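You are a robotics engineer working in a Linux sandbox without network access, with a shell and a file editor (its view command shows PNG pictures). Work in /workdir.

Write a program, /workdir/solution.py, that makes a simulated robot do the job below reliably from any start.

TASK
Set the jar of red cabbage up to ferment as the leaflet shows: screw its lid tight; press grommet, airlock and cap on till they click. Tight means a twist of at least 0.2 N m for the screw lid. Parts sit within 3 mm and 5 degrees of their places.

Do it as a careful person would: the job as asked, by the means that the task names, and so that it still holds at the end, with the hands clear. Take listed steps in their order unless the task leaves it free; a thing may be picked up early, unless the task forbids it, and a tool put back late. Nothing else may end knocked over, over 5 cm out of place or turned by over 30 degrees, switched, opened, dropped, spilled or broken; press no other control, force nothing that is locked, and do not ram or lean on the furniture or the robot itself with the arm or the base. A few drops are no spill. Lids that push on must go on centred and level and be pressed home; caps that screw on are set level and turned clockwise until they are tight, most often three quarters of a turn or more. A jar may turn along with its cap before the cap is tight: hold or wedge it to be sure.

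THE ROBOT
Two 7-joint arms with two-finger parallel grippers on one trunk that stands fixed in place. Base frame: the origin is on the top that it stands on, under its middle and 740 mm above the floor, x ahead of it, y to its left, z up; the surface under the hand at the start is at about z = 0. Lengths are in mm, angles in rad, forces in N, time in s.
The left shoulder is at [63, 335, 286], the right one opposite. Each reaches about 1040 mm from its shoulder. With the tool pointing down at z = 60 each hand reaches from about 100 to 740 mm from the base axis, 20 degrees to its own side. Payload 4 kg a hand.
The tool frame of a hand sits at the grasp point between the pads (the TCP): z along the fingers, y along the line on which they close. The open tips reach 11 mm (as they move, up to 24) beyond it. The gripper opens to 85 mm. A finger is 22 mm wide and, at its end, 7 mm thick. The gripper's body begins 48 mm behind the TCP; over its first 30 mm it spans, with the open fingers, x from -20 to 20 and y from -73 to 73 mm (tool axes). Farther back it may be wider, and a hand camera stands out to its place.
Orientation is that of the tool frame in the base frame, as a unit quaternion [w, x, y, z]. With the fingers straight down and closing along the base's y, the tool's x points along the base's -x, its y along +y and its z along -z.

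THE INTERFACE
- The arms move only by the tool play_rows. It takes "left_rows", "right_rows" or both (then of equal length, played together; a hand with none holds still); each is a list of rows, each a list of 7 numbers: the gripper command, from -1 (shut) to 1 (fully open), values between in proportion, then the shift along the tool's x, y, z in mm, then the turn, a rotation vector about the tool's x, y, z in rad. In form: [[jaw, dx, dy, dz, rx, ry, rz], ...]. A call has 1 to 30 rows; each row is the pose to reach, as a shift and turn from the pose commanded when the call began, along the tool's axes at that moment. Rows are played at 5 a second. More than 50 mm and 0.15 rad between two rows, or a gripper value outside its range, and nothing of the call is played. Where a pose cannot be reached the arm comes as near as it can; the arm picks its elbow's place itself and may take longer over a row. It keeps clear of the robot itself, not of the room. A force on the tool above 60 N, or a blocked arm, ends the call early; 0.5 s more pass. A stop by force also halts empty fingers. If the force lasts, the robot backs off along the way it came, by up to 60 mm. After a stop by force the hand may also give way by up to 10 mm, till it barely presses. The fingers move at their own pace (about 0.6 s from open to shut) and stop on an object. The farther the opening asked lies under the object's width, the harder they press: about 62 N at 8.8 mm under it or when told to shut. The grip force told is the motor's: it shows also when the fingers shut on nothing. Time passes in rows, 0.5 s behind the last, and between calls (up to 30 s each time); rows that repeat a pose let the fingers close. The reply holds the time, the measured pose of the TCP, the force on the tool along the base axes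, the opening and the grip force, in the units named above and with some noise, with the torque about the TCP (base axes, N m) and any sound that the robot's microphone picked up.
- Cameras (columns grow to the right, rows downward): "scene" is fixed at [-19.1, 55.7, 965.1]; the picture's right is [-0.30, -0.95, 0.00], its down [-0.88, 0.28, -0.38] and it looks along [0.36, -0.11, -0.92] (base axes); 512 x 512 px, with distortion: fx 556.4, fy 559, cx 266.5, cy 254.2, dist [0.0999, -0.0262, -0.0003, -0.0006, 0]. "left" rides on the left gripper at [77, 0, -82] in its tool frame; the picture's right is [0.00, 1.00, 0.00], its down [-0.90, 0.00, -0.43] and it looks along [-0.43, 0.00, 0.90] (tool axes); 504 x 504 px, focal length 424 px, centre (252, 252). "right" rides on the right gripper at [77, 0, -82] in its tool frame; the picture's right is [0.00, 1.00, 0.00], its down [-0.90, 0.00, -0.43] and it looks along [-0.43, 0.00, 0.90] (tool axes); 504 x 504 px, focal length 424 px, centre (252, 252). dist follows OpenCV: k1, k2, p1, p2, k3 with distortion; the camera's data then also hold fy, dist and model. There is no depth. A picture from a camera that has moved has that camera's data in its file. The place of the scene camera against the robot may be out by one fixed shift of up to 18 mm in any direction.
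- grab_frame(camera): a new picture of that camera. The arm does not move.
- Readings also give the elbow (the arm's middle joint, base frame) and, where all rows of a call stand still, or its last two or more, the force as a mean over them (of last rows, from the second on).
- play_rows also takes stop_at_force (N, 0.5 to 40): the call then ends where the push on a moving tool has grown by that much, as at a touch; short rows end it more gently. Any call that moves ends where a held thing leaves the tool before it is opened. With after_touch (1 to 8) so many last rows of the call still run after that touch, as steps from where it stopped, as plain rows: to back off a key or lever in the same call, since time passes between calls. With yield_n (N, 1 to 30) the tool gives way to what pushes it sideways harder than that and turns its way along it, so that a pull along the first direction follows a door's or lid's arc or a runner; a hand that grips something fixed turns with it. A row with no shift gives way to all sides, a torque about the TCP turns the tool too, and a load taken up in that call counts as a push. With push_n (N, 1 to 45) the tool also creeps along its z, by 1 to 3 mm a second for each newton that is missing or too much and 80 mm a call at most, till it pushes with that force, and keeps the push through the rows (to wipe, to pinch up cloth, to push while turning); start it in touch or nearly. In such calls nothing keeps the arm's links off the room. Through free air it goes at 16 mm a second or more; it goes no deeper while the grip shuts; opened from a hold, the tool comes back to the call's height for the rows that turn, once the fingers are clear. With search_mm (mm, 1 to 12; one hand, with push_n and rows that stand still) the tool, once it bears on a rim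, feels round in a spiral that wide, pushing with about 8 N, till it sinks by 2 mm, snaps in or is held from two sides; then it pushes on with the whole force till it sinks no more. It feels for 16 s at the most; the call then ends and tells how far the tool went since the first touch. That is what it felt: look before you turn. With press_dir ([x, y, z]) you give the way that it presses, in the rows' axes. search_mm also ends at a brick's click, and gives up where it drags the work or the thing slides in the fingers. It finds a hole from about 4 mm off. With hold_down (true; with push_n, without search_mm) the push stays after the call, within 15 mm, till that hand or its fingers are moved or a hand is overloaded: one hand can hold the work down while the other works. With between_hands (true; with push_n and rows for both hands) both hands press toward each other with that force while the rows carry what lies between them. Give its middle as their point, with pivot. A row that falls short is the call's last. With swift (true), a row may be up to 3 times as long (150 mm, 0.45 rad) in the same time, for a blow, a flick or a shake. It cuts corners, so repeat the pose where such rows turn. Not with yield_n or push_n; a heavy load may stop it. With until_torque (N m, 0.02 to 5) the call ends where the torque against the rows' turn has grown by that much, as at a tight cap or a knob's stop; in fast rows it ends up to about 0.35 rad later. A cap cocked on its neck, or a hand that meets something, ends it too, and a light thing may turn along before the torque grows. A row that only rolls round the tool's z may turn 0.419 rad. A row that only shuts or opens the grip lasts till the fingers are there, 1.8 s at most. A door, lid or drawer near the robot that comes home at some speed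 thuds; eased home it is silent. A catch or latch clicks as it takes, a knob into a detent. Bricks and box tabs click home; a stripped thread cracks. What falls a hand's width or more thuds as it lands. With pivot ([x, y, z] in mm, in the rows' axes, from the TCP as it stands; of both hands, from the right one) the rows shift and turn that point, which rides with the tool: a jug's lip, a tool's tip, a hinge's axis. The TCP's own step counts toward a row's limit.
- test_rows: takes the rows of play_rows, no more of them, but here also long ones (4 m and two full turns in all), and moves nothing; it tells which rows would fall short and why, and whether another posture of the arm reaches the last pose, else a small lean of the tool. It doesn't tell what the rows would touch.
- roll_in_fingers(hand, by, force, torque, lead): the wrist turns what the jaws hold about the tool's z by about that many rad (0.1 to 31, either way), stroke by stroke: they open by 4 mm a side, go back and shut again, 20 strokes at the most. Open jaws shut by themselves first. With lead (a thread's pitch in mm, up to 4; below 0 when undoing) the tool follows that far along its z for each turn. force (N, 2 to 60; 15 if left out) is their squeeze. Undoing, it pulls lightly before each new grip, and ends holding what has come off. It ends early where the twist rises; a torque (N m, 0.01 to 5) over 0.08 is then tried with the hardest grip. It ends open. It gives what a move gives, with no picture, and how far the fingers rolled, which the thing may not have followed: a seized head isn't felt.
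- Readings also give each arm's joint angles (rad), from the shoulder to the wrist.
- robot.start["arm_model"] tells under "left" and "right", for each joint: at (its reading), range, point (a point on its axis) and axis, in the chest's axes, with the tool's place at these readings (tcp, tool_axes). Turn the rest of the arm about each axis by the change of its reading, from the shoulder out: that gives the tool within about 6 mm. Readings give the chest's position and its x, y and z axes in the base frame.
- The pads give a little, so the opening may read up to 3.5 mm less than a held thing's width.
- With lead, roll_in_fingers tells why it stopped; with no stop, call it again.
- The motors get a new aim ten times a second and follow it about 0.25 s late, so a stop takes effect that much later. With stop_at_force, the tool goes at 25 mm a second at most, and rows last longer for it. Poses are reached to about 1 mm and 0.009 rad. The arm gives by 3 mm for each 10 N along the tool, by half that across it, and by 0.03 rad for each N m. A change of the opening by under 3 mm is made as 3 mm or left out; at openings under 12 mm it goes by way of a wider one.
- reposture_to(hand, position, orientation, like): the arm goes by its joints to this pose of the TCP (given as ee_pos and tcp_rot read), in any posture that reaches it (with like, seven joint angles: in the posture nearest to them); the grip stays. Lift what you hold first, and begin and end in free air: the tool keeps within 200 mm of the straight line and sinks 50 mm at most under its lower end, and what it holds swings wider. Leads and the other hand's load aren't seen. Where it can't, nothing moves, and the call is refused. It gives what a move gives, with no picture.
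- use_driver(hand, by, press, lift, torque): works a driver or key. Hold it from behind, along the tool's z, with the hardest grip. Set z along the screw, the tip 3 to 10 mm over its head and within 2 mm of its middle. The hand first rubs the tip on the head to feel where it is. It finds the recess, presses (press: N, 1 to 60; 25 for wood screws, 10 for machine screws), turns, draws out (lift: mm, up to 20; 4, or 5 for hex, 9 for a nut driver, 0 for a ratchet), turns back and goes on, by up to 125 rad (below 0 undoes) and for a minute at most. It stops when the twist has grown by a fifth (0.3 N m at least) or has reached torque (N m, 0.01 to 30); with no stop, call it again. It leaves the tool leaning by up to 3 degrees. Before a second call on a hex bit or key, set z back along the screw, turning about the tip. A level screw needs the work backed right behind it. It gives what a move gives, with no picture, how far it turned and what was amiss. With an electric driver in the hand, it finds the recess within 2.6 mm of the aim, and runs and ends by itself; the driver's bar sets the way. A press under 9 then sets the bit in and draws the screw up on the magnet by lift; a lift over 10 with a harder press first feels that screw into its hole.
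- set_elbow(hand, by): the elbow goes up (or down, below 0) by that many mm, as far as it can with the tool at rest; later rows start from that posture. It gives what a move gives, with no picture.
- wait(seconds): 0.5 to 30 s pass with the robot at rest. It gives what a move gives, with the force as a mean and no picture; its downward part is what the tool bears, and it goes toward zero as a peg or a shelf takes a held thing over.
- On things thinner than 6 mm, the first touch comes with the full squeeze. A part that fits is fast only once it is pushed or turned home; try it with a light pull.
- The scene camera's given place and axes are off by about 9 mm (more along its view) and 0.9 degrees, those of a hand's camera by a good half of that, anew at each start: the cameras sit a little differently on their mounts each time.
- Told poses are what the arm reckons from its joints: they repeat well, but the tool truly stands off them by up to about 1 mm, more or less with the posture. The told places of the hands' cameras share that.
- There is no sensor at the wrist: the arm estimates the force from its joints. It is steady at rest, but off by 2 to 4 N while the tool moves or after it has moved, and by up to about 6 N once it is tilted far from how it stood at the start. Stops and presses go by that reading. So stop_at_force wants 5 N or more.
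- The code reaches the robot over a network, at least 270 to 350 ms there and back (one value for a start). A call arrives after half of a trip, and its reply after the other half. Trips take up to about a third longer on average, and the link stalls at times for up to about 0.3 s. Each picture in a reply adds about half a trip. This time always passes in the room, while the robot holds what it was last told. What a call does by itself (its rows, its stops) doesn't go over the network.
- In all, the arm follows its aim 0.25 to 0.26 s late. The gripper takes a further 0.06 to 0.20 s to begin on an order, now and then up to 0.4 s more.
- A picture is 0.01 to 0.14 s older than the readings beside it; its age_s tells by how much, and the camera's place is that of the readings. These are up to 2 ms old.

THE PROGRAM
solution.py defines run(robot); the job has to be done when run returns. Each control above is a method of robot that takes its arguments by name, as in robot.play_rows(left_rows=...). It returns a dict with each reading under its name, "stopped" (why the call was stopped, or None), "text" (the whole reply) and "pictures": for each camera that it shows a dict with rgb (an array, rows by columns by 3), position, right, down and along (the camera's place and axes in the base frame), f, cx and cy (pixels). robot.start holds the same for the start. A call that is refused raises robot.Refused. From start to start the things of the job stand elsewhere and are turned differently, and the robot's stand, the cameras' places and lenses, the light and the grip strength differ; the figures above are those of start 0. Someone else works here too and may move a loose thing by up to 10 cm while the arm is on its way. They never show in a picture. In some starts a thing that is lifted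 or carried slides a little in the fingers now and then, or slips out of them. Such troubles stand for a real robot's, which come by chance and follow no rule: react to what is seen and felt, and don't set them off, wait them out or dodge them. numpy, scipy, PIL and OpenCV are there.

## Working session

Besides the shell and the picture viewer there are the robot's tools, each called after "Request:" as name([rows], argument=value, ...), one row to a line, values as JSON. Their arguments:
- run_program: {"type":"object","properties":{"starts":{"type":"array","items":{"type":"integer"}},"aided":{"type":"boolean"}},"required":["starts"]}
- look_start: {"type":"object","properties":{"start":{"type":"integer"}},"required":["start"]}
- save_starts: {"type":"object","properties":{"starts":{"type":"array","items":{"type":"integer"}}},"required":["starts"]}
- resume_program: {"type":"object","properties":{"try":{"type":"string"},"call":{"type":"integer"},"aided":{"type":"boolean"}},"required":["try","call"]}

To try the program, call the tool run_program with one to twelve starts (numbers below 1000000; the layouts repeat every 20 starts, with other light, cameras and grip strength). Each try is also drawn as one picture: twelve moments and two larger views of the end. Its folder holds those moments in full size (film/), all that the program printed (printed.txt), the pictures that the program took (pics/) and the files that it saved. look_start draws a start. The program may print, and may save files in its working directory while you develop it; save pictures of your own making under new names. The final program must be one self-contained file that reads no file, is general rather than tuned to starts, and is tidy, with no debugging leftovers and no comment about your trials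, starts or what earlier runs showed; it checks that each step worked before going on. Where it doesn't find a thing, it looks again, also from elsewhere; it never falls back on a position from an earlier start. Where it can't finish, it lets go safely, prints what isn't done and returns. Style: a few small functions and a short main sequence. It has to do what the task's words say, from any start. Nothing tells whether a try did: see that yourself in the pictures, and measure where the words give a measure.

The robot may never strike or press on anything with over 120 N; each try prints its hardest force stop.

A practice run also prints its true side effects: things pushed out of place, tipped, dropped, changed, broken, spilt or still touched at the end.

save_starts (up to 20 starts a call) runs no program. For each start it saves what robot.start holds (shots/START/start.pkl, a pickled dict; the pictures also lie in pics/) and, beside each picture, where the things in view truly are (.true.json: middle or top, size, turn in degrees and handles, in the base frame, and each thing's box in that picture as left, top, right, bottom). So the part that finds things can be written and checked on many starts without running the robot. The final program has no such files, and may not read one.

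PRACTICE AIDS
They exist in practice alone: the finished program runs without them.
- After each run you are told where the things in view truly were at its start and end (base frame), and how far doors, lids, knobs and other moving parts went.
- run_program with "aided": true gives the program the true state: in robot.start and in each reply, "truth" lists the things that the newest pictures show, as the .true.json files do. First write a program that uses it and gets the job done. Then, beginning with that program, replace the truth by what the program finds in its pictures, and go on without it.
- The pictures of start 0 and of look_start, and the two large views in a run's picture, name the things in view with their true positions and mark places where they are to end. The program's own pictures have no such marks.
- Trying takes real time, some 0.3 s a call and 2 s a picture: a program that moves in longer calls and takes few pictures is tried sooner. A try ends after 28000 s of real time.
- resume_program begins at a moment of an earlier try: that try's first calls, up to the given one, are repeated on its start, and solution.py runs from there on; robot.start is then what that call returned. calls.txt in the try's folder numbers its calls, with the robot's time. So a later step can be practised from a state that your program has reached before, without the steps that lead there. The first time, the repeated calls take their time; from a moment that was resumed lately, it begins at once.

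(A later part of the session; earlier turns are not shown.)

```bash
cd /workdir && cat src/g_*.py; cat dev/log.py
```

```text
# ---------------------------------------------------------------- the steps

TRIES = 9
FULL_PUSH = 49.0
LID_PUSH = 36.0
LID_TWIST = 0.55                # N m, leaving room for the error of the reading


def grasp(arm, part, hold):
    """Shut the fingers on a part, and open them again unless they have it; tells whether they do."""
    arm.grip(max(0, hold.width - part.squeeze))
    if arm.holds() and -part.squeeze - 2 < arm.width - hold.width < 6:
        arm.hold, arm.load = hold, inverse(hold.pose)
    else:
        arm.grip(hold.opening)
    return arm.load is not None


def take(scene, part):
    """Pick a part up, looking twice on the way down; gives the arm that holds it."""
    arm, hold, tool = plan_grip(scene, part)
    on_part = inverse(scene.poses[part]) @ tool
    scene.grips.append((arm, tool))
    scene.other(arm).park()
    arm.swing(arm.above(tool))
    arm.opening = hold.opening
    for rise, doubt in ((LOOK_RISE, 6), (30, 2)):
        arm.glide(raised(tool, rise), stop_at_force=15)
        view = arm.look()
        if rise == LOOK_RISE and (part in scene.upset or part is CUP):
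            scene.check_attitude(part, view)
        scene.refit(part, view, doubt)
        tool = scene.poses[part] @ on_part
    come_down(arm, tool, hold.opening)
    if not grasp(arm, part, hold):
        raise Trouble("the grip did not take")
    arm.source = tool
    arm.glide(raised(tool, LOOK_RISE))
    return arm


def hand_over(scene, giver, part):
    """Pass a part to the other hand, in a grip that suits the jar; gives that arm."""
    taker = scene.other(giver)
    check_load(scene, giver, part)
    offer, hold, on_part = plan_hand_over(scene, giver, part)
    taker.park()
    giver.swing(offer)
    check_load(scene, giver, part)
    taker.grip(hold.opening)
    taker.swing(scene.poses[part] @ on_part @ pose(z=-STAND_OFF))
    taker.reach(STAND_OFF, stop_at_force=8)
    if not grasp(taker, part, hold):
        taker.reach(-STAND_OFF)
        raise Trouble("the other hand did not get it")
    giver.grip(giver.hold.opening)
    giver.load, place = None, giver.source[:3, 3] * (1, 1, 0)
    taker.source = aimed(taker.outward(place), taker.load, pose(*place))
    giver.reach(-STAND_OFF)
    return taker


def put_back(scene, arm, part):
    """Set a held part down where it was taken."""
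    scene.other(arm).park()
    arm.swing(arm.above(arm.source))
    arm.glide(raised(arm.source, 30))
    arm.lower(arm.source[2, 3] - 8, 16)
    arm.grip(arm.hold.opening)
    arm.load, scene.poses[part] = None, arm.pose @ arm.load
    arm.rise(60)


def check_grip(arm):
    if not arm.holds():
        raise Trouble("it slipped out of the fingers")


def check_load(scene, arm, part):
    """Look at how a part sits in the fingers, believing a slide only if it is plain to see; gives the view."""
    check_grip(arm)
    view = arm.look()
    squashed = arm.width < part.width - 2 and not arm.hold.spare
    squash = np.diag([1, (arm.width + 0.7) / part.width if squashed else 1, 1, 1])
    where, score = simplest(part, view.tool @ arm.load @ squash, view.tool @ pose(z=15),
                            ((0.7, 0.5, 0.7, 0, 0.002, 0), (5, 0.7, 5, 0.01, 0.08, 0.01)), [view], [], 0.1)
    slid = length((where - view.tool @ arm.load)[:3, 3]) > 1.5
    if score > (2 if slid or arm.hold.spare else 1) * SEEN:
        arm.load = inverse(view.tool) @ where @ inverse(squash)
    scene.poses[part] = view.tool @ arm.load
    return view


def aimed(tool, load, seat):
    """The tool's pose, turned no more than need be, that has its load upright on a seat."""
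    tool = pose(0, 0, 0, *np.cross((tool @ load)[:3, 2], UP)) @ tool
    return pose(*(seat - tool @ load)[:3, 3]) @ tool


def seat_by_feel(arm, part, height):
    """Lower a part till it rests, and check that the tool then stands at about the height expected."""
    allowed = part.proud + part.drop + 2
    if arm.lower(height - 8, allowed + 8) < 1.5:
        raise Trouble("there is nothing under it")
    if part.snug and arm.pose[2, 3] > height + max(part.proud, 2):
        arm.feel_in()
    check_grip(arm)
    if arm.pose[2, 3] > height + allowed:
        raise Trouble(f"it stuck {arm.pose[2, 3] - height:.0f} mm too high")


def hovering(scene, arm, part, tool):
    """The pose over a seating one at which both the part and the fingertips clear what is on the jar."""
    return raised(tool, scene.top() + 15 - min(part.seat, apply(tool, fingertip(arm.width) * UP)[2] + 5))


def set_on(scene, arm, part):
    """Carry a part over the jar, line it up by eye, lower it by feel and let go."""
    view = check_load(scene, arm, part)
    _, tool = nearest(arm.aim, settings(scene, arm, part, inverse(arm.load)))
    if tool is None:
        raise Trouble("no way to the jar in this grip")
    scene.other(arm).park()
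    carry(scene, arm, part, vantage(scene, part, hovering(scene, arm, part, tool), view))
    scene.refit(part.base, check_load(scene, arm, part), 6)
    arm.glide(hovering(scene, arm, part, aimed(tool, arm.load, scene.seat(part))))
    view = check_load(scene, arm, part)
    if LID in scene.fast:
        scene.refine(part.base, view)
    tool = aimed(tool, arm.load, scene.seat(part))
    arm.glide(raised(hovering(scene, arm, part, tool), -2))
    seat_by_feel(arm, part, tool[2, 3])
    arm.grip(part.width + 8)
    if part is RING:
        shed_ring(arm)
    arm.load, clear = None, raised(arm.aim, scene.top() - part.seat + 25)
    scene.add(part)
    arm.glide(clear)


def shed_ring(arm):
    """The ring may cling to the inner finger: dip that into the neck and twist it free."""
    arm.lower(JAR_RIM - 17 + fingertip(arm.width), np.inf)
    arm.play(np.outer((1, 1, 0, -1, -1, 0, 0), (0, 0, 0, 0, 0, 0.12)))


def sits(part, off, lean, loose):
    """Whether a part is home, or loosely in its place and ready to be brought home."""
    if loose:
        return length(off[:2]) < 6 and off[2] < 2.5 + part.proud and lean < 6.5 / radius_of(part)
    return length(off[:2]) < (2.7 if part is FLOAT else 4) and off[2] < 2.5 and lean < 0.07


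def inspect(scene, arm, part, loose, yaw=0.0):
    """Check from above, and if need be from another side, that a part sits on the jar.

    Gives the pose of the tool over its seat, at the table's height, and how far its top is off sideways.
    """
    proud, top = part.proud * loose, top_of(part) * UP
    spreads = (1.5, 1.5, 0.5 + proud / 2, 0, 0, 0), (5, 5, 6, 0.12, 0.12, 0)
    for turn in (yaw, -1.0):
        scene.find(JAR)
        tool = arm.outward(apply(scene.seat(part), top + (proud + 55) * UP), turn)
        scene.other(arm).park()
        arm.swing(arm.above(tool))
        arm.opening = 85
        arm.glide(tool)
        view = arm.look()
        if LID in scene.fast:
            scene.refit(CUP if part is FLOAT else LID, view, 6)
        seat = scene.seat(part)
        where, score = simplest(part, raised(seat, proud / 2), middle(part, seat), spreads, [view], scene.hiders(part),
                                0.1 if loose else 0.2)
        seen = score > SEEN and coloured(part, where, [view], scene.hiders(part))
        off = apply(where, top) - apply(seat, top)
        if seen and sits(part, off, tilt(where), loose):
            tool[:3, 3] = *seat[:2, 3], 0
            return tool, off[:2]
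        if turn == yaw and LID not in scene.fast:
            scene.lose(JAR)
    if part not in scene.fast and (loose or part not in FINISH):
        scene.stack.remove(part)
        scene.poses[part] = where
        if not seen:
            scene.lose(part)
    raise Trouble("it does not sit right")


def over(scene, arm, part, yaw=0.0):
    """The tool's pose, at the table's height, over a part that sits loosely on the jar."""
    tool, off = inspect(scene, arm, part, True, yaw)
    return pose(*off / 2) @ tool


def come_down(arm, tool, opening):
    """Bring the fingers, at an opening, down round something."""
    arm.opening = opening
    arm.glide(raised(tool, 28))
    if arm.lower(tool[2, 3], 2.5) > 2.5:
        raise Trouble("the fingers met something on the way down")


def settle_ring(scene, arm, ring):
    """Centre the ring by closing the fingers round it and its ledge, one way and then across."""
    tool = raised(over(scene, arm, ring, 0.8), ring.seat - 3 + fingertip(77))
    for turn in (0.0, np.pi / 2):
        come_down(arm, tool @ pose(rz=turn), 85)
        arm.grip(76.5)
        arm.grip(85)
        arm.rise(28)


def yielding(arm, rest):
    """A shift in the tool's axes that gives way to a sideways force."""
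    return np.clip(0.2 * (arm.force - rest)[:2], -1, 1) @ arm.pose[:2, :3]


def push(arm, rest, until_click):
    """Push harder step by step, giving way sideways, and ease off the same way; gives the lowest height reached."""
    way = np.zeros(6)
    for _ in range(20):
        if until_click and "snap" in arm.sounds or arm.force[2] - rest[2] > FULL_PUSH:
            break
        step = np.r_[yielding(arm, rest) + 2.2 * UP, 0, 0, 0]
        arm.play(np.outer((0.5, 1, 1), step))
        way += step
    height = arm.pose[2, 3]
    arm.play(np.linspace(0, -way, 9)[1:])
    return height


def press(scene, arm, part):
    """Push a part home with the fingertips; after a pop, hard enough to bring home all that is under it too."""
    tool = over(scene, arm, part)
    home = part.seat + top_of(part) + fingertip(part.press)
    arm.opening = part.press
    arm.glide(raised(tool, home + part.proud + 8))
    rest, popped = arm.force, "pop" in scene.sounds
    if popped:
        scene.sounds.clear()
    arm.lower(home - 3, 20)
    gap = push(arm, rest, until_click=not popped) - home
    arm.rise(60)
    if "pop" in scene.sounds:
        raise Trouble("a part popped out")
    if "snap" not in scene.sounds and abs(gap) > 1.5:
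        raise Trouble("it did not click")
    scene.sounds.clear()
    scene.fast.add(part)


def centre_float(scene, arm, part):
    """If the float hangs off the middle, slide it over with a light touch of the shut fingertips."""
    tool, off = inspect(scene, arm, part, True)
    scene.fast.add(part)
    if length(off) > 2:
        touch = part.seat + top_of(part) + fingertip(0)
        arm.opening = 0
        arm.glide(pose(*off / 2, touch + 12) @ tool)
        arm.lower(touch - 5, 12)
        arm.bear_down(5)
        arm.play(np.outer((0.3, 0.6, 1, 1), np.r_[-off @ arm.pose[:2, :3], 0, 0, 0]))
        arm.rise(40)


def bears_twist(arm):
    """Turn on in small steps; tells whether the lid stands a twist well over the one asked."""
    arm.bear_down(LID_PUSH)
    for _ in range(6):
        arm.play(np.outer((0.5, 1, 1, 1), (0, 0, 0, 0, 0, 0.035)), push_n=LID_PUSH)
        if arm.torque[2] > LID_TWIST:
            return True
    return False


def turn_lid(arm):
    """Half a turn clockwise, bearing down so that the jar stays put; tells whether the lid came tight."""
    rest = arm.force
    arm.bear_down(LID_PUSH)
    for _ in range(3):
        give = yielding(arm, rest)
        stopped = arm.play([np.r_[give * min(1, row / 4), 0, 0, 0.05 * row] for row in range(1, 21)],
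                           push_n=LID_PUSH, until_torque=0.4)
        if (stopped or arm.torque[2] > LID_TWIST) and bears_twist(arm):
            return True
    return False


def screw(scene, arm, lid):
    """Screw the lid tight, stroke by stroke."""
    tool = raised(over(scene, arm, lid, 1.7), lid.seat + 32 + fingertip(lid.width))
    scene.fast.add(lid)
    for _ in range(6):
        come_down(arm, tool, lid.width + 16)
        arm.grip(lid.width - 12)
        check_grip(arm)
        tight = turn_lid(arm)
        arm.bear_down(1)
        arm.grip(lid.width + 16)
        arm.rise(30)
        if tight:
            return
        angle = step_of(inverse(tool) @ arm.pose)[5] % (2 * np.pi)
        arm.play(np.linspace(0, (0, 0, 0, 0, 0, -angle), 13)[1:])
    raise Trouble("it did not come tight")


FINISH = {RING: settle_ring, LID: screw, GROMMET: press, CUP: press, FLOAT: centre_float, CAP: press}


def fit_part(scene, part):
    """Carry on with a part from where it is now: in the open, in a hand or on the jar."""
    arm = next((arm for arm in scene.arms if arm.load is not None), None)
    scene.find(LEAFLET, JAR, part)
    if part not in scene.stack:
        arm = arm or take(scene, part)
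        if arm.hold.spare:
            arm = hand_over(scene, arm, part)
        set_on(scene, arm, part)
    arm = arm or scene.arms[int(scene.poses[JAR][1, 3] > 0)]
    if part in FINISH:
        FINISH[part](scene, arm, part)
    inspect(scene, arm, part, False)


def recover(scene, part, let_go):
    """Lift the hands clear; note a part that has slipped out, and if told so put back one that is still held."""
    for arm in scene.arms:
        if arm.pose[2, 3] < TRAVEL_HEIGHT - 60:
            arm.rise(60)
        if arm.load is not None and not arm.holds():
            arm.load = None
            (scene.add if scene.over_jar(part) else scene.lose)(part)
        if arm.load is not None and let_go:
            put_back(scene, arm, part)


def persist(scene, part):
    """Try a part several times, now and then with a new grip; tells whether it is on."""
    scene.grips.clear()
    for count in range(TRIES):
        try:
            if count:
                recover(scene, part, count % 3 == 0)
            fit_part(scene, part)
            return True
        except (Trouble, scene.refused) as trouble:
            print(f"{part.name}: {trouble}")
            if isinstance(trouble, Missing):
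                break
    return False


def withdraw(scene, part):
    """Let go safely and take the hands away."""
    for _ in range(3):
        try:
            recover(scene, part, True)
            for arm in scene.arms:
                arm.park()
            return
        except (Trouble, scene.refused) as trouble:
            print(f"Withdrawing: {trouble}")


def run(robot):
    scene = Scene(robot)
    for index, part in enumerate(PARTS):
        if not persist(scene, part):
            print("Not done:", ", ".join(left.name for left in PARTS[index:]))
            break
    withdraw(scene, part)


# ================================================================ DEV ONLY
import pickle, time, traceback
np.set_printoptions(suppress=True, precision=1, linewidth=200)
_L = open('log.txt', 'w'); _PICS = []; _S = {'T': {}, 'n': 0, 'clock': 0, 'scene': None}
def _log(*a): print('%3d %5.0f' % (_S['n'], _S['clock']), *a, file=_L, flush=True)
_TN={'leaflet':'leaflet','drying rest':'drying rest','jar':'jar of red cabbage','press grid':'press grid','weight':'stoneware weight','sealing ring':'sealing ring','screw lid':'screw lid','grommet':'grommet','airlock cup':'airlock cup','float':'float','airlock cap':'airlock cap'}
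_MID={'leaflet':(96.5,0,133),'drying rest':(-65,0,17),'jar':(0,0,70),'press grid':(0,0,15.5),'weight':(0,0,12.5),'sealing ring':(0,0,3.2),'screw lid':(0,0,22),'grommet':(0,0,9),'airlock cup':(0,0,35.5),'float':(0,0,17),'airlock cap':(0,0,7.5)}
_THINGS = (LEAFLET, JAR, REST) + PARTS
def _err(th, W):
    t = _S['T'].get(_TN[th.name])
    return (apply(W, np.array(_MID[th.name], float)) - t['centre'], 'true', t['centre'], 'tilt', t['tilt']) if t else ('?',)
class _Robot:
    def __init__(s, r): s.r = r; s.start = r.start; s.Refused = r.Refused
    def __getattr__(s, name):
        f = getattr(s.r, name)
        def call(**k):
            _S['n'] += 1
            try: rep = f(**k)
            except s.r.Refused as e:
                _log('  REFUSED', name, str(e)[:200]); raise
            _S['clock'] = rep.get('clock', _S['clock'])
            if name == 'grab_frame':
                t = rep.get('truth') or []
                t = t.get('things', t) if isinstance(t, dict) else t
                _S['T'] = {x['name']: x for x in t if 'centre' in x and not (x['name'] == 'leaflet' and not (abs(x['centre'][1]) < 300 and x['centre'][0] < 600))}
                A = [a for a in _S['scene'].arms if a.side == k['camera']][0]
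                p = dict(rep['pictures'][A.side]); p.update(side=A.side, p=A.pose[:3, 3], R=A.pose[:3, :3], w=float(A.width), truth=t, n=_S['n'], load=A.load,
                                                           poses={t.name: w.copy() for t, w in _S['scene'].poses.items()}, stack=[t.name for t in _S['scene'].stack])
                _PICS.append(p)
            else:
                h = k.get('hand') or ('left' if 'left_rows' in k else 'right')
                o = {a: b for a, b in k.items() if a in ('push_n', 'stop_at_force', 'search_mm')}
                x = {a: b for a, b in rep.items() if not a.startswith(('left', 'right', 'chest')) and a not in ('text', 'clock', 'truth', 'pictures', 'stopped')}
                _log('   .', name[:4], h[0], np.array(rep[h + '_ee_pos']), 'F', np.array(rep[h + '_contact_force']), 'Tz', rep[h + '_ft_torque'][2], 'w', rep[h + '_gripper_width'], 'g%d' % rep[h + '_grasp_force'],
                     'q', np.array(rep[h + '_joint angles'])[[2, 6]], ','.join(a[:4] for a in o), rep.get('heard', ''), (rep['stopped'] or '').split('): ')[-1][:(150 if 'search_mm' in k else 36)])
            return rep
        return call
_fit = fit
def fit(shape, where, frame, spread, views, hiders, rounds=12):
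    r = _fit(shape, where, frame, spread, views, hiders, rounds)
    if rounds == 15: _S['two'] = _S.get('two', '') + '/%d' % (100 * r[1])
    return r
_match = match
def match(thing, where, by, views, hiders, rounds=12):
    r = _match(thing, where, by, views, hiders, rounds); _S.pop('two', '')
    if len(views) > 1: _S['sc'] = _S.get('sc', '') + ' %d' % (100 * r[1])
    elif not _S.get('quiet'): _note([thing], where, None, by, r)
    return r
_ca = Scene.check_attitude
def _c(self, part, view):
    _S['quiet'] = 1
    try: _ca(self, part, view)
    finally: _S['quiet'] = 0; _log('attitude', part.name, np.degrees(np.arccos(np.clip(self.poses[part][2, 2], -1, 1))).round(), 'err', *_err(part, self.poses[part]))
Scene.check_attitude = _c
_pg = plan_grip
def plan_grip(scene, part):
    a, h, t = _pg(scene, part); _log('plan', a.side, 'lean %.2f' % np.arctan2(h.pose[0, 2], -h.pose[2, 2]), 'open', h.opening, 'handicap', h.handicap, 'tool z', t[:3, 2] * 10); return a, h, t
_simplest = simplest
def simplest(thing, where, frame, spreads, views, hiders, *m):
    _S['two'] = ''
    r = _simplest(thing, where, frame, spreads, views, hiders, *m)
    if len(views) == 1: _note([thing], where, frame, spreads, r)
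    _S.pop('two', '')
    return r
def _note(th, where, frame, spread, r):
    if 1:
        _log('fit', 'pic%d' % (len(_PICS) - 1), th[0].name, '%.2f' % r[1] + _S.pop('two', ''), 'moved', (r[0] - where)[:3, 3], 'tilt %.1f' % np.degrees(tilt(r[0])), 'err', *_err(th[0], r[0]))
        _PICS[-1].setdefault('fits', []).append((th[0].name, where, frame, spread, r[0], r[1]))
def _wrap(name, owner=None):
    f = getattr(owner, name) if owner else globals()[name]
    def g(*a, **k):
        _log('>>', name, *[getattr(x, 'name', getattr(x, 'side', '')) for x in a])
        try: r = f(*a, **k)
        except Trouble as e:
            _log('!!', name, e); raise
        if isinstance(r, float): _log('<<', name, '%.1f' % r)
        return r
    if owner: setattr(owner, name, g)
    else: globals()[name] = g
for _n in ('take', 'set_on', 'screw', 'press', 'inspect', 'put_back', 'settle_ring', 'centre_float', 'hand_over'):
    if _n in globals(): _wrap(_n)
FINISH = {k: globals()[v.__name__] for k, v in FINISH.items()}
_wrap('survey', Scene)
_search = Scene.search
def _s(self, th, views, *a):
    r = _search(self, th, views, *a); W = self.poses.get(th); _log('search', th.name, None if W is None else (apply(W, np.array(_MID[th.name], float)), round(float(np.degrees(tilt(W))))), _S.pop('sc', '')); return r
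Scene.search = _s
_init = Scene.__init__
def _i(self, robot): _init(self, robot); _S['scene'] = self
Scene.__init__ = _i
_run = run
def run(robot):
    try: _run(_Robot(robot))
    except Exception: _log(traceback.format_exc()); print(traceback.format_exc()[-600:])
    finally: pickle.dump(_PICS, open('pics.pkl', 'wb'))
# RESUME = number of parts already on the jar when a try is resumed
import os
def _resume(n, skip):
    global PARTS_TODO
    init = Scene.__init__
    def i(self, robot):
        init(self, robot); self.stack = [JAR] + list(PARTS[:n]); self.fast = set(PARTS[3:min(n, skip)])
        for a in self.arms:
            a.opening = min(85.0, float(a.width))
            if a.pose[2, 3] < 280: a.rise(40)
    Scene.__init__ = i
    fp = fit_part
    globals()['fit_part'] = lambda scene, part: None if part in PARTS[:skip] else fp(scene, part)
def _offset(**offs):
    f = aimed
    def g(tool, load, seat):
        for p in PARTS:
            if abs(seat[2, 3] - p.seat) < 0.01 and p.name.split()[-1] in offs: seat = pose(*offs[p.name.split()[-1]]) @ seat
        return f(tool, load, seat)
    globals()['aimed'] = g
def _upset(*names):
    init = Scene.__init__
    def i(self, robot): init(self, robot); self.upset = {p for p in PARTS if p.name.split()[-1] in names}; self.bounds = (-480, 500)
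    Scene.__init__ = i
```

```bash
cd /workdir && grep -a -l " pop\|'pop'\|\"pop" runs/*/log.txt | head -20; for f in $(grep -a -l "pop" runs/0[56]*/log.txt); do echo == $f; grep -a -B4 -A2 "pop" $f | cut -c1-190 | head -24; done
```

```text
runs/039_start8/log.txt
runs/043_start7/log.txt
runs/057_start106/log.txt
runs/059_start126/log.txt
runs/060_start143/log.txt
== runs/057_start106/log.txt
324   875    . play r [284.7 -25.7 255.5] F [1.2 0.6 2.6] Tz -0.06 w 11.7 g0 q [-0. -0.] stop  the force on the tool changed by as 
325   877    . play r [285.  -25.5 255.4] F [1.1 0.1 5.5] Tz -0.05 w 11.7 g0 q [-0. -0.]   
326   878    . play r [285.2 -25.6 255.1] F [ 0.6 -0.9  9.3] Tz -0.06 w 11.7 g0 q [-0. -0.]   
327   880    . play r [285.5 -25.8 254.9] F [-1.5 -1.2 13.6] Tz -0.06 w 11.7 g0 q [-0. -0.]   
328   881    . play r [285.5 -25.4 253.9] F [-2.2 -2.1 15.2] Tz -0.1 w 12.0 g0 q [-0. -0.]  snap, pop 
329   884    . play r [285.7 -26.3 306.8] F [ 0.1  0.6 -0.8] Tz -0.21 w 11.7 g0 q [-0.1 -0. ]  snap 
329   884 >> inspect  right airlock cap 
== runs/059_start126/log.txt
325   877    . play r [287.  -27.5 254.9] F [ 0.4 -3.4  7.7] Tz -0.07 w 11.6 g0 q [-0. -0.]   
326   878    . play r [286.9 -27.5 254.8] F [ 1.  -3.8 11.5] Tz -0.07 w 11.6 g0 q [-0. -0.]   
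327   880    . play r [287.1 -27.7 254.7] F [ 0.2 -3.4 15.4] Tz -0.07 w 11.6 g0 q [-0. -0.]   
328   882    . play r [287.2 -27.7 254.6] F [-0.7 -4.2 19.4] Tz -0.07 w 11.6 g0 q [-0. -0.]   
329   883    . play r [286.8 -27.8 253.5] F [-1.9 -5.5 24. ] Tz -0.06 w 11.9 g0 q [-0. -0.]  snap, pop 
330   886    . play r [286.4 -28.6 301.8] F [ 1.1  0.4 -1.7] Tz -0.2 w 11.6 g0 q [-0.1 -0. ]  snap 
330   886 >> inspect  right airlock cap 
== runs/060_start143/log.txt
324   884    . play r [300.7  64.5 254.7] F [-1.7 -1.8 14.2] Tz 0.01 w 11.5 g0 q [-0. -0.]   
325   885    . play r [300.9  64.5 254.6] F [-2.4 -1.5 17.5] Tz 0.01 w 11.5 g0 q [-0. -0.]   
326   887    . play r [300.9  64.5 254.5] F [-1.4 -1.2 20.7] Tz -0.02 w 11.5 g0 q [-0. -0.]   
327   888    . play r [300.8  64.2 253.5] F [-1.  -1.2 24.2] Tz -0.03 w 11.5 g0 q [-0. -0.]  snap 
328   891    . play r [300.   63.2 299.8] F [ 0.6 -0.2  0.4] Tz -0.2 w 11.5 g0 q [-0. -0.]  pop 
328   891 >> inspect  right airlock cap 
329   893    . play r [300.5  63.  339.6] F [-0.3  0.   1.1] Tz -0.18 w 11.5 g0 q [-0. -0.]   
```

```bash
cd /workdir && ls runs/057_start106 runs/065* runs/066* ; ls runs | tail -30; for f in runs/039_start8 runs/043_start7; do echo == $f; grep -a -B4 -A2 "pop" $f/log.txt | cut -c1-190 | head -24; done; cat tmp/offs.py; cat tmp/margins.py
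```

```text
runs/057_start106:
calls.txt
film
film.png
log.txt
pics
pics.pkl
printed.txt
solution.py

runs/065_start106:
calls.txt
film
film.png
log.txt
pics
pics.pkl
printed.txt
solution.py

runs/066_start126:
calls.txt
film
film.png
log.txt
pics
pics.pkl
printed.txt
solution.py
059_start122
059_start123
059_start124
059_start125
059_start126
059_start127
059_start128
059_start129
059_start130
059_start131
059_start132
059_start133
060_start129
060_start134
060_start135
060_start136
060_start137
060_start138
060_start139
060_start140
060_start141
060_start142
060_start143
060_start149
061_start143
062_start143
063_start126
064_start106
065_start106
066_start126
== runs/039_start8
334   841    . play r [323.1 -73.9 254.4] F [-2.3  0.9 13.4] Tz 0.01 w 12.5 g0 q [-0.  0.]   
335   843    . play r [323.2 -73.9 254.3] F [-3.1 -0.1 17.7] Tz 0.0 w 12.5 g0 q [-0.  0.]   
336   844    . play r [322.9 -74.1 254.4] F [-2.7 -1.2 21.8] Tz 0.0 w 12.5 g0 q [-0.  0.]   
337   846    . play r [322.9 -74.2 254.2] F [-3.1 -1.1 27.5] Tz 0.0 w 12.7 g0 q [-0.  0.]   
338   847    . play r [322.7 -74.3 252.9] F [-3.9 -2.2 29.5] Tz -0.04 w 12.7 g0 q [-0.  0.]  snap, pop 
339   850    . play r [323.2 -75.1 299.4] F [-0.2  1.1 -1.3] Tz -0.04 w 12.5 g0 q [-0.  0.]  snap 
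339   850 >> inspect  right airlock cap 
== runs/043_start7
356   902    . play r [333.9 -30.1 255. ] F [-2.6 -1.   7.4] Tz 0.01 w 12.4 g0 q [-0.  0.]   
357   903    . play r [333.8 -29.9 254.9] F [-2.4 -2.8 11.3] Tz 0.0 w 12.4 g0 q [-0.  0.]   
358   905    . play r [333.8 -29.8 254.8] F [-3.  -3.9 15.2] Tz -0.01 w 12.4 g0 q [-0. -0.]   
359   906    . play r [334.  -30.  254.7] F [-3.8 -2.7 18.9] Tz -0.01 w 12.4 g0 q [-0.  0.]   
360   908    . play r [333.8 -30.3 253.6] F [-3.2 -3.8 24.3] Tz -0.01 w 12.4 g0 q [-0.  0.]  snap, pop 
361   910    . play r [332.6 -30.5 302. ] F [-1.4 -2.  -1.2] Tz -0.12 w 12.4 g0 q [-0.  0.]  snap 
361   910 >> inspect  right airlock cap 
import sys,glob,pickle,numpy as np,collections
np.set_printoptions(suppress=True,precision=1,linewidth=200)
N={'press grid':'grid','stoneware weight':'weight','sealing ring':'ring','screw lid':'lid','grommet':'grommet','airlock cup':'cup','float':'float','airlock cap':'cap'}
out=collections.defaultdict(list)
for d in sorted(sum((glob.glob(f'/workdir/runs/{r}*') for r in sys.argv[1:]),[])):
    P=pickle.load(open(d+'/pics.pkl','rb')); last={}; 
    for p in P:
        t=p['truth']; t=t.get('things',t) if isinstance(t,dict) else t
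        T={x['name']:x for x in t if 'centre' in x}
        ref=T.get('jar of red cabbage')
        if not ref: continue
        for k,n in N.items():
            if k in T and np.hypot(*(np.array(T[k]['centre'])-ref['centre'])[:2])<10 and p['load'] is None:
                last[n]=(np.array(T[k]['centre'])-[*ref['centre'][:2],0],T[k]['tilt'],d[-12:])
    for n,v in last.items(): out[n].append(v)
for n,v in out.items():
    o=np.array([x[0] for x in v]); r=np.hypot(*o[:,:2].T); i=np.argsort(-r)[:5]
    print('%-8s n%d mean'%(n,len(v)),o.mean(0),'sd',o.std(0),'z',o[:,2].min(),o[:,2].max(),'tilt',max(x[1] for x in v),'worst',[(round(r[k],1),v[k][2][-3:]) for k in i])
import sys,re,glob,collections,numpy as np
sc=collections.defaultdict(list); er=collections.defaultdict(list); F=[]
for d in sorted(sum((glob.glob(f'/workdir/runs/{r}*') for r in sys.argv[1:]),[])):
    step=''; mx=0; snaps=0; tz=0; feel=0
    for l in open(d+'/log.txt',errors='ignore'):
        m=re.search(r'>> (\w+)',l)
        if m: step=m.group(1)
        m=re.search(r'fit pic\d+ (.*?) (\d\.\d\d|-\d\.\d\d).*? err \[(.*?)\]',l)
        if m:
            e=np.array(m.group(3).split(),float); sc[step,m.group(1)].append((float(m.group(2)),d[-3:])); er[step,m.group(1)].append((np.hypot(*e[:2]),d[-3:]))
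        m=re.search(r' F \[(.*?)\] Tz (\S+)',l)
        if m:
            mx=max(mx,np.linalg.norm(np.array(m.group(1).split(),float))); snaps+='snap' in l; feel+='sear' in l
            if step=='screw': tz=max(tz,float(m.group(2)))
    print(d[-12:],'maxF %.0f'%mx,'snaps',snaps,'Tz %.2f'%tz,'feel',feel)
for k in sc:
    s=sorted(sc[k]); e=sorted(er[k])
    print('%-12s %-13s n%3d min %s med %.2f | err med %.1f max %s'%(*k,len(s),' '.join('%.2f(%s)'%x for x in s[:3]),s[len(s)//2][0],e[len(e)//2][0],' '.join('%.1f(%s)'%x for x in e[-2:])))
```

```bash
cd /workdir && for r in runs/06[1-6]*; do echo == $r; grep -a -A60 ">> press" $r/log.txt | grep -a -v "fit\|repo" | cut -c1-170 | head -42; done | head -230
```

```text
== runs/061_start143
 30   978 >> press  right airlock cap
 30   978 >> inspect  right airlock cap  
 32  1006    . play r [300.6  64.4 289. ] F [-0.9 -1.5  1.6] Tz 0.06 w 85.1 g0 q [-0. -0.]   
 34  1008    . play r [300.6  64.6 266.4] F [-0.3  0.   2.8] Tz 0.0 w 12.4 g0 q [-0. -0.]   
 35  1011    . play r [300.9  65.  255. ] F [-0.5 -0.6  2.6] Tz -0.01 w 12.4 g0 q [-0. -0.] stop  the force on the tool changed by as 
 36  1012    . play r [300.8  64.3 254.9] F [0.3 0.6 5. ] Tz -0.11 w 12.4 g0 q [-0. -0.]   
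 37  1014    . play r [301.1  65.2 254.8] F [ 0.1 -0.4  8.4] Tz -0.11 w 12.4 g0 q [-0. -0.]   
 38  1015    . play r [300.8  65.3 254.7] F [ 1.   0.9 12.7] Tz -0.17 w 12.4 g0 q [-0. -0.]   
 39  1016    . play r [301.4  65.7 254.5] F [ 0.2 -0.9 17.5] Tz -0.02 w 12.4 g0 q [-0. -0.]   
 40  1018    . play r [302.3  66.5 255. ] F [-0.6 -3.8  3.1] Tz 0.01 w 12.4 g0 q [-0. -0.]   the force on the tool passed its lim
 41  1020    . play r [302.5  66.1 253.9] F [-0.4 -0.3  3.9] Tz -0.22 w 12.4 g0 q [-0. -0.]  snap 
 42  1021    . play r [302.6  66.2 253.7] F [-1.  -1.6  8. ] Tz -0.2 w 12.4 g0 q [-0. -0.]   
 43  1022    . play r [302.6  66.3 253.6] F [-1.5 -2.5 11.6] Tz -0.2 w 12.4 g0 q [-0. -0.]   
 44  1024    . play r [302.6  66.  253.5] F [-1.3 -1.2 15.4] Tz -0.18 w 12.4 g0 q [-0. -0.]   
 45  1025    . play r [302.5  66.3 253.4] F [-1.1 -2.5 18.6] Tz -0.17 w 12.4 g0 q [-0. -0.]   
 46  1027    . play r [302.5  66.  253.4] F [-1.  -1.7 22.1] Tz -0.17 w 12.4 g0 q [-0. -0.]   
 47  1028    . play r [302.5  66.  253.4] F [-1.3 -2.1 25.4] Tz -0.19 w 12.4 g0 q [-0. -0.]   
 48  1030    . play r [302.2  66.1 253.3] F [-1.6 -3.  28.8] Tz -0.15 w 12.4 g0 q [-0. -0.]   
 49  1031    . play r [302.2  65.8 253.3] F [-0.7 -1.9 32.4] Tz -0.18 w 12.8 g1 q [-0. -0.]   
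 50  1033    . play r [302.3  65.8 253.2] F [-1.1 -2.5 37.2] Tz -0.2 w 12.8 g1 q [-0. -0.]   
 51  1035    . play r [302.1  65.9 253.3] F [-3.  -1.9 38.9] Tz -0.15 w 10.1 g10 q [-0. -0.]   
 52  1037    . play r [301.9  66.1 262.5] F [ 0.  -1.4  2.3] Tz -0.1 w 12.4 g0 q [-0. -0.]   the held thing left the tool; the co
 53  1040    . play r [302.1  66.2 323. ] F [-1.3 -0.2  0.4] Tz -0.08 w 12.4 g0 q [-0. -0.]   
 53  1040 >> inspect  right airlock cap 
 54  1041    . play r [301.9  66.  340.2] F [ 0.2 -1.1  0.1] Tz -0.06 w 12.4 g0 q [-0. -0.]   
 56  1044    . play r [300.8  64.5 284. ] F [ 1.9 -1.9  2.3] Tz -0.01 w 85.1 g0 q [-0. -0.]   
 58  1046    . play r [300.8  64.7 340.3] F [-0.9 -1.3  0.1] Tz -0.14 w 85.1 g0 q [-0.1 -0. ]   
== runs/062_start143
 28   949 >> press  right airlock cap
 28   949 >> inspect  right airlock cap  
 30   972    . play r [300.6  64.1 289.4] F [0.6 0.6 1.9] Tz -0.04 w 85.1 g0 q [-0. -0.]   
 32   974    . play r [300.6  64.5 266.1] F [ 0.1 -0.1  1. ] Tz 0.12 w 11.5 g0 q [-0.1 -0. ]   
 33   976    . play r [300.9  64.8 255.1] F [-0.9 -1.6  1.9] Tz 0.06 w 11.5 g0 q [-0.1 -0. ] stop  the force on the tool changed by as 
 34   978    . play r [300.5  64.5 255. ] F [-0.2 -1.3  5.3] Tz -0.02 w 11.5 g0 q [-0.1 -0. ]   
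 35   980    . play r [300.6  64.3 254.9] F [-1.5 -0.1  7.9] Tz -0.11 w 11.5 g0 q [-0.1 -0. ]   
 36   981    . play r [300.4  64.5 254.8] F [-1.4 -1.3 11.3] Tz -0.11 w 11.5 g0 q [-0.1 -0. ]   
 37   983    . play r [300.6  64.6 254.6] F [-1.9 -1.  14.6] Tz -0.1 w 11.5 g0 q [-0.1 -0. ]   
 38   984    . play r [300.4  64.6 254.6] F [-1.  -0.3 17.1] Tz -0.16 w 11.5 g0 q [-0.1 -0. ]   
 39   986    . play r [300.3  64.9 254.5] F [-1.3 -1.2 22.1] Tz -0.16 w 11.5 g0 q [-0.1 -0. ]   
 40   987    . play r [300.7  64.7 253.3] F [ 0.1 -2.4 25.1] Tz -0.06 w 12.1 g0 q [-0.1 -0. ]  snap 
 41   990    . play r [300.8  64.5 254.7] F [ 0.1 -0.7  1.9] Tz -0.18 w 11.5 g0 q [-0.1 -0. ]   
 42   992    . play r [300.5  63.9 314.8] F [0.6 0.1 0.8] Tz -0.15 w 11.5 g0 q [-0.1 -0. ]   
 42   992 >> inspect  right airlock cap 
 43   994    . play r [300.7  64.2 340.4] F [-0.3 -1.  -0.7] Tz -0.08 w 11.5 g0 q [-0.1 -0. ]   
 45   997    . play r [301.2  64.8 285. ] F [ 0.  -0.5  2.2] Tz -0.09 w 85.1 g0 q [-0. -0.]   
 47   999    . play r [301.2  64.5 339.8] F [ 1.2 -0.2  1.1] Tz -0.22 w 85.1 g0 q [-0. -0.]   
== runs/063_start126
 28   950 >> press  left airlock cap
 28   950 >> inspect  left airlock cap  
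 31   987    . play l [286.2 -28.5 289.1] F [0.2 0.1 1.2] Tz -0.12 w 85.3 g0 q [-0.  0.]   
 33   989    . play l [287.5 -28.2 266.6] F [-0.3 -0.5  0.5] Tz -0.34 w 12.4 g0 q [0. 0.]   
 34   991    . play l [287.4 -28.3 255.3] F [-0.1 -0.3  1.2] Tz -0.08 w 12.4 g0 q [0. 0.] stop  the force on the tool changed by as 
 35   993    . play l [287.5 -28.4 255.2] F [-0.2  0.1  4.1] Tz -0.07 w 12.4 g0 q [0. 0.]   
 36   994    . play l [287.6 -28.3 255. ] F [ 0.4 -0.9  7.4] Tz -0.08 w 12.4 g0 q [0. 0.]   
 37   996    . play l [287.7 -28.5 254.9] F [-0.9  1.2 11.7] Tz -0.08 w 12.4 g0 q [0. 0.]   
 38   997    . play l [287.8 -28.3 254.8] F [-0.8  0.8 15. ] Tz -0.08 w 12.4 g0 q [0. 0.]   
 39   998    . play l [287.6 -28.4 254.7] F [-1.5  1.5 18.8] Tz -0.08 w 12.4 g0 q [0. 0.]   
 40  1000    . play l [287.6 -28.3 254.5] F [-1.6  1.  24.2] Tz -0.1 w 12.4 g0 q [0. 0.]   
 41  1001    . play l [287.7 -28.  253.6] F [-1.9  1.5 26.4] Tz -0.04 w 12.7 g0 q [0. 0.]  snap 
 42  1004    . play l [287.6 -28.3 254.8] F [ 0.2 -1.1  0.6] Tz -0.11 w 12.4 g0 q [0. 0.]   
 43  1007    . play l [286.9 -27.1 315.8] F [ 0.2 -0.1  0.3] Tz -0.29 w 12.4 g0 q [0. 0.]   
 43  1007 >> inspect  left airlock cap 
 44  1008    . play l [287.3 -27.7 340.4] F [ 1.7 -1.1 -0.9] Tz -0.17 w 12.4 g0 q [0. 0.]   
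 46  1011    . play l [286.7 -28.8 284.3] F [ 0.2 -1.   1. ] Tz -0.09 w 85.3 g0 q [-0.  0.]   
 48  1013    . play l [286.5 -29.  339.9] F [-0.6 -0.1  0.5] Tz -0.21 w 85.3 g0 q [-0.  0.]   
== runs/064_start106
 28   949 >> press  left airlock cap
 28   949 >> inspect  left airlock cap  
 31   980    . play l [285.4 -25.7 289.5] F [0.8 1.5 0.6] Tz 0.25 w 85.3 g0 q [-0. -0.]   
 33   982    . play l [285.5 -25.5 266.2] F [-0.5  2.4  1.6] Tz 0.24 w 11.7 g0 q [-0. -0.]   
 34   984    . play l [285.9 -26.4 255.2] F [0.  2.  2.7] Tz 0.23 w 11.7 g0 q [-0. -0.] stop  the force on the tool changed by as 
 35   986    . play l [286.  -26.6 255.1] F [-0.1  2.1  5.4] Tz 0.23 w 11.7 g0 q [-0. -0.]   
 36   987    . play l [286.2 -26.9 254.9] F [-0.6  3.2  9.2] Tz 0.22 w 11.7 g0 q [-0. -0.]   
 37   989    . play l [286.1 -26.8 254.7] F [-0.3  2.9 12.6] Tz 0.2 w 11.7 g0 q [-0. -0.]   
 38   990    . play l [286.  -26.3 253.8] F [-0.8  3.9 15.3] Tz 0.22 w 11.7 g0 q [-0. -0.]  snap 
 39   992    . play l [286.1 -25.9 254.9] F [0.  0.9 0.3] Tz 0.19 w 11.7 g0 q [-0. -0.]   
 40   995    . play l [286.3 -25.6 315. ] F [ 1.3  0.9 -3.4] Tz 0.17 w 11.7 g0 q [-0. -0.]   
 40   995 >> inspect  left airlock cap 
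 41   997    . play l [286.3 -26.  340.2] F [ 0.3 -0.3 -2.4] Tz -0.05 w 11.7 g0 q [-0. -0.]   
 43   999    . play l [285.9 -26.2 284.5] F [0.4 1.1 1.6] Tz 0.15 w 85.3 g0 q [-0. -0.]   
 45  1001    . play l [285.9 -26.4 339.8] F [ 0.3  0.5 -1.4] Tz 0.16 w 85.3 g0 q [-0.1 -0. ]   
== runs/065_start106
 28   967 >> press  left airlock cap
 28   967 >> inspect  left airlock cap  
 31  1000    . play l [285.4 -25.7 289.8] F [-0.5  2.6  0.4] Tz 0.2 w 85.3 g0 q [-0.1 -0. ]   
 33  1002    . play l [285.8 -26.1 266.3] F [0.1 1.1 0.7] Tz 0.2 w 12.5 g0 q [-0.1 -0. ]   
 34  1004    . play l [286.  -26.3 253.8] F [0.8 1.8 5.4] Tz 0.19 w 12.5 g0 q [-0.1 -0. ] stop  
 35  1005    . play l [286.  -26.3 253.7] F [0.4 2.7 9.3] Tz 0.19 w 12.5 g0 q [-0.1 -0. ]   
 36  1006    . play l [286.2 -26.2 253.7] F [-1.   2.4 13. ] Tz 0.2 w 12.5 g0 q [-0.1 -0. ]   
 37  1008    . play l [286.2 -26.2 253.6] F [-1.8  3.8 18.8] Tz 0.21 w 12.5 g0 q [-0.1 -0. ]   
 38  1009    . play l [286.1 -26.1 253.4] F [-1.   3.5 21.9] Tz 0.2 w 12.5 g0 q [-0.1 -0. ]   
 39  1011    . play l [286.1 -26.1 253.4] F [-1.5  4.4 25.8] Tz 0.18 w 12.5 g1 q [-0.1 -0. ]   
 40  1012    . play l [286.  -26.  253.3] F [-0.3  4.  29.2] Tz 0.17 w 12.5 g0 q [-0. -0.]   
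 41  1013    . play l [286.1 -25.9 253.3] F [-1.5  3.7 32.8] Tz 0.18 w 12.7 g1 q [-0. -0.]   
 42  1015    . play l [286.  -25.9 253.2] F [-0.8  3.3 35.9] Tz 0.18 w 12.7 g1 q [-0. -0.]   
 43  1016    . play l [286.  -25.9 253.2] F [-1.2  4.  39.7] Tz 0.18 w 12.7 g2 q [-0. -0.]   
 44  1018    . play l [285.9 -25.8 253.2] F [-0.7  3.8 44.6] Tz 0.2 w 12.7 g2 q [-0. -0.]   
 45  1020    . play l [285.9 -25.6 253.3] F [-2.8  3.6 47.6] Tz 0.17 w 11.7 g3 q [-0.  0.]   
 46  1021    . play l [285.7 -25.6 253.3] F [-2.   3.5 50.7] Tz 0.18 w 11.7 g3 q [-0. -0.]   
 47  1023    . play l [286.2 -26.5 253.7] F [0.2 2.  5.1] Tz 0.21 w 11.2 g1 q [-0. -0.]   
 48  1025    . play l [285.8 -26.1 263. ] F [ 0.7 -0.1 -3.2] Tz 0.25 w 10.9 g0 q [-0. -0.]   the held thing left the tool; the co
 48  1025 >> inspect  left airlock cap 
 49  1027    . play l [285.5 -25.7 340.5] F [ 0.7  0.2 -0.4] Tz 0.25 w 10.9 g0 q [-0. -0.]   
 51  1029    . play l [285.9 -26.2 284.3] F [-0.3  1.3  0.1] Tz 0.3 w 84.8 g0 q [-0.1 -0. ]   
 53  1032    . play l [285.9 -26.1 340.2] F [ 0.1  1.4 -2.6] Tz 0.18 w 84.8 g0 q [-0.1 -0. ]   
== runs/066_start126
 28   971 >> press  left airlock cap
 28   971 >> inspect  left airlock cap  
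 31  1013    . play l [286.  -28.3 289.7] F [0.9 0.6 0.5] Tz -0.11 w 85.3 g0 q [-0.  0.]   
 33  1015    . play l [286.3 -28.2 266.8] F [ 0.8 -1.   0.3] Tz -0.01 w 11.9 g0 q [0. 0.]   
 34  1018    . play l [286.4 -28.9 253.9] F [ 0.2 -0.8  1.6] Tz -0.15 w 11.9 g0 q [0. 0.] stop  the force on the tool changed by as 
 35  1019    . play l [286.4 -28.9 253.8] F [ 0.1 -0.3  4.4] Tz -0.16 w 11.9 g0 q [0. 0.]   
 36  1021    . play l [286.4 -28.7 253.7] F [ 0.1 -1.   7.7] Tz -0.15 w 11.9 g0 q [0. 0.]   
 37  1022    . play l [286.4 -28.8 253.6] F [-0.4 -0.2 11.5] Tz -0.14 w 11.9 g0 q [0. 0.]   
 38  1024    . play l [286.4 -28.8 253.6] F [-1.1  0.6 15.7] Tz -0.14 w 11.9 g0 q [0. 0.]   
 39  1025    . play l [286.4 -28.8 253.5] F [-1.8  2.1 21.1] Tz -0.14 w 11.9 g0 q [0. 0.]   
 40  1027    . play l [286.4 -28.7 253.4] F [-1.7  1.3 24.7] Tz -0.16 w 12.4 g0 q [0. 0.]   
 41  1028    . play l [286.1 -28.6 253.4] F [-0.4  0.9 27.9] Tz -0.12 w 12.4 g0 q [0. 0.]   
 42  1030    . play l [286.1 -28.9 253.2] F [-0.6  1.6 31.4] Tz -0.11 w 12.4 g1 q [0. 0.]   
 43  1031    . play l [286.1 -28.7 253.2] F [-0.4  0.7 34.9] Tz -0.1 w 12.4 g1 q [0. 0.]   
 44  1032    . play l [286.1 -28.7 253.2] F [-0.6  1.3 38.4] Tz -0.1 w 12.4 g1 q [0. 0.]   
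 45  1034    . play l [286.2 -28.7 253.1] F [-0.9  2.1 42. ] Tz -0.1 w 12.7 g2 q [0. 0.]   
 46  1036    . play l [286.2 -28.5 253.1] F [-0.8  2.  46.9] Tz -0.09 w 12.7 g2 q [0. 0.]   
 47  1037    . play l [286.1 -28.4 253.1] F [-1.   1.2 49.8] Tz -0.08 w 12.7 g2 q [0. 0.]   
 48  1040    . play l [286.8 -28.7 254.1] F [-0.8  0.5  0.6] Tz -0.04 w 11.9 g0 q [0. 0.]   
 49  1042    . play l [287.1 -28.2 313.9] F [ 0.6 -0.6  1.3] Tz -0.18 w 11.9 g0 q [0. 0.]   
 49  1042 >> inspect  left airlock cap 
 50  1044    . play l [287.  -28.6 339.9] F [1.  0.3 0. ] Tz -0.2 w 11.9 g0 q [0. 0.]   
 52  1047    . play l [286.9 -28.  284.6] F [ 1.2 -0.5  1.9] Tz -0.1 w 85.3 g0 q [-0.  0.]   
 54  1049    . play l [286.9 -28.4 340.3] F [0.6 0.  1.6] Tz -0.18 w 85.3 g0 q [-0. -0.]   
```

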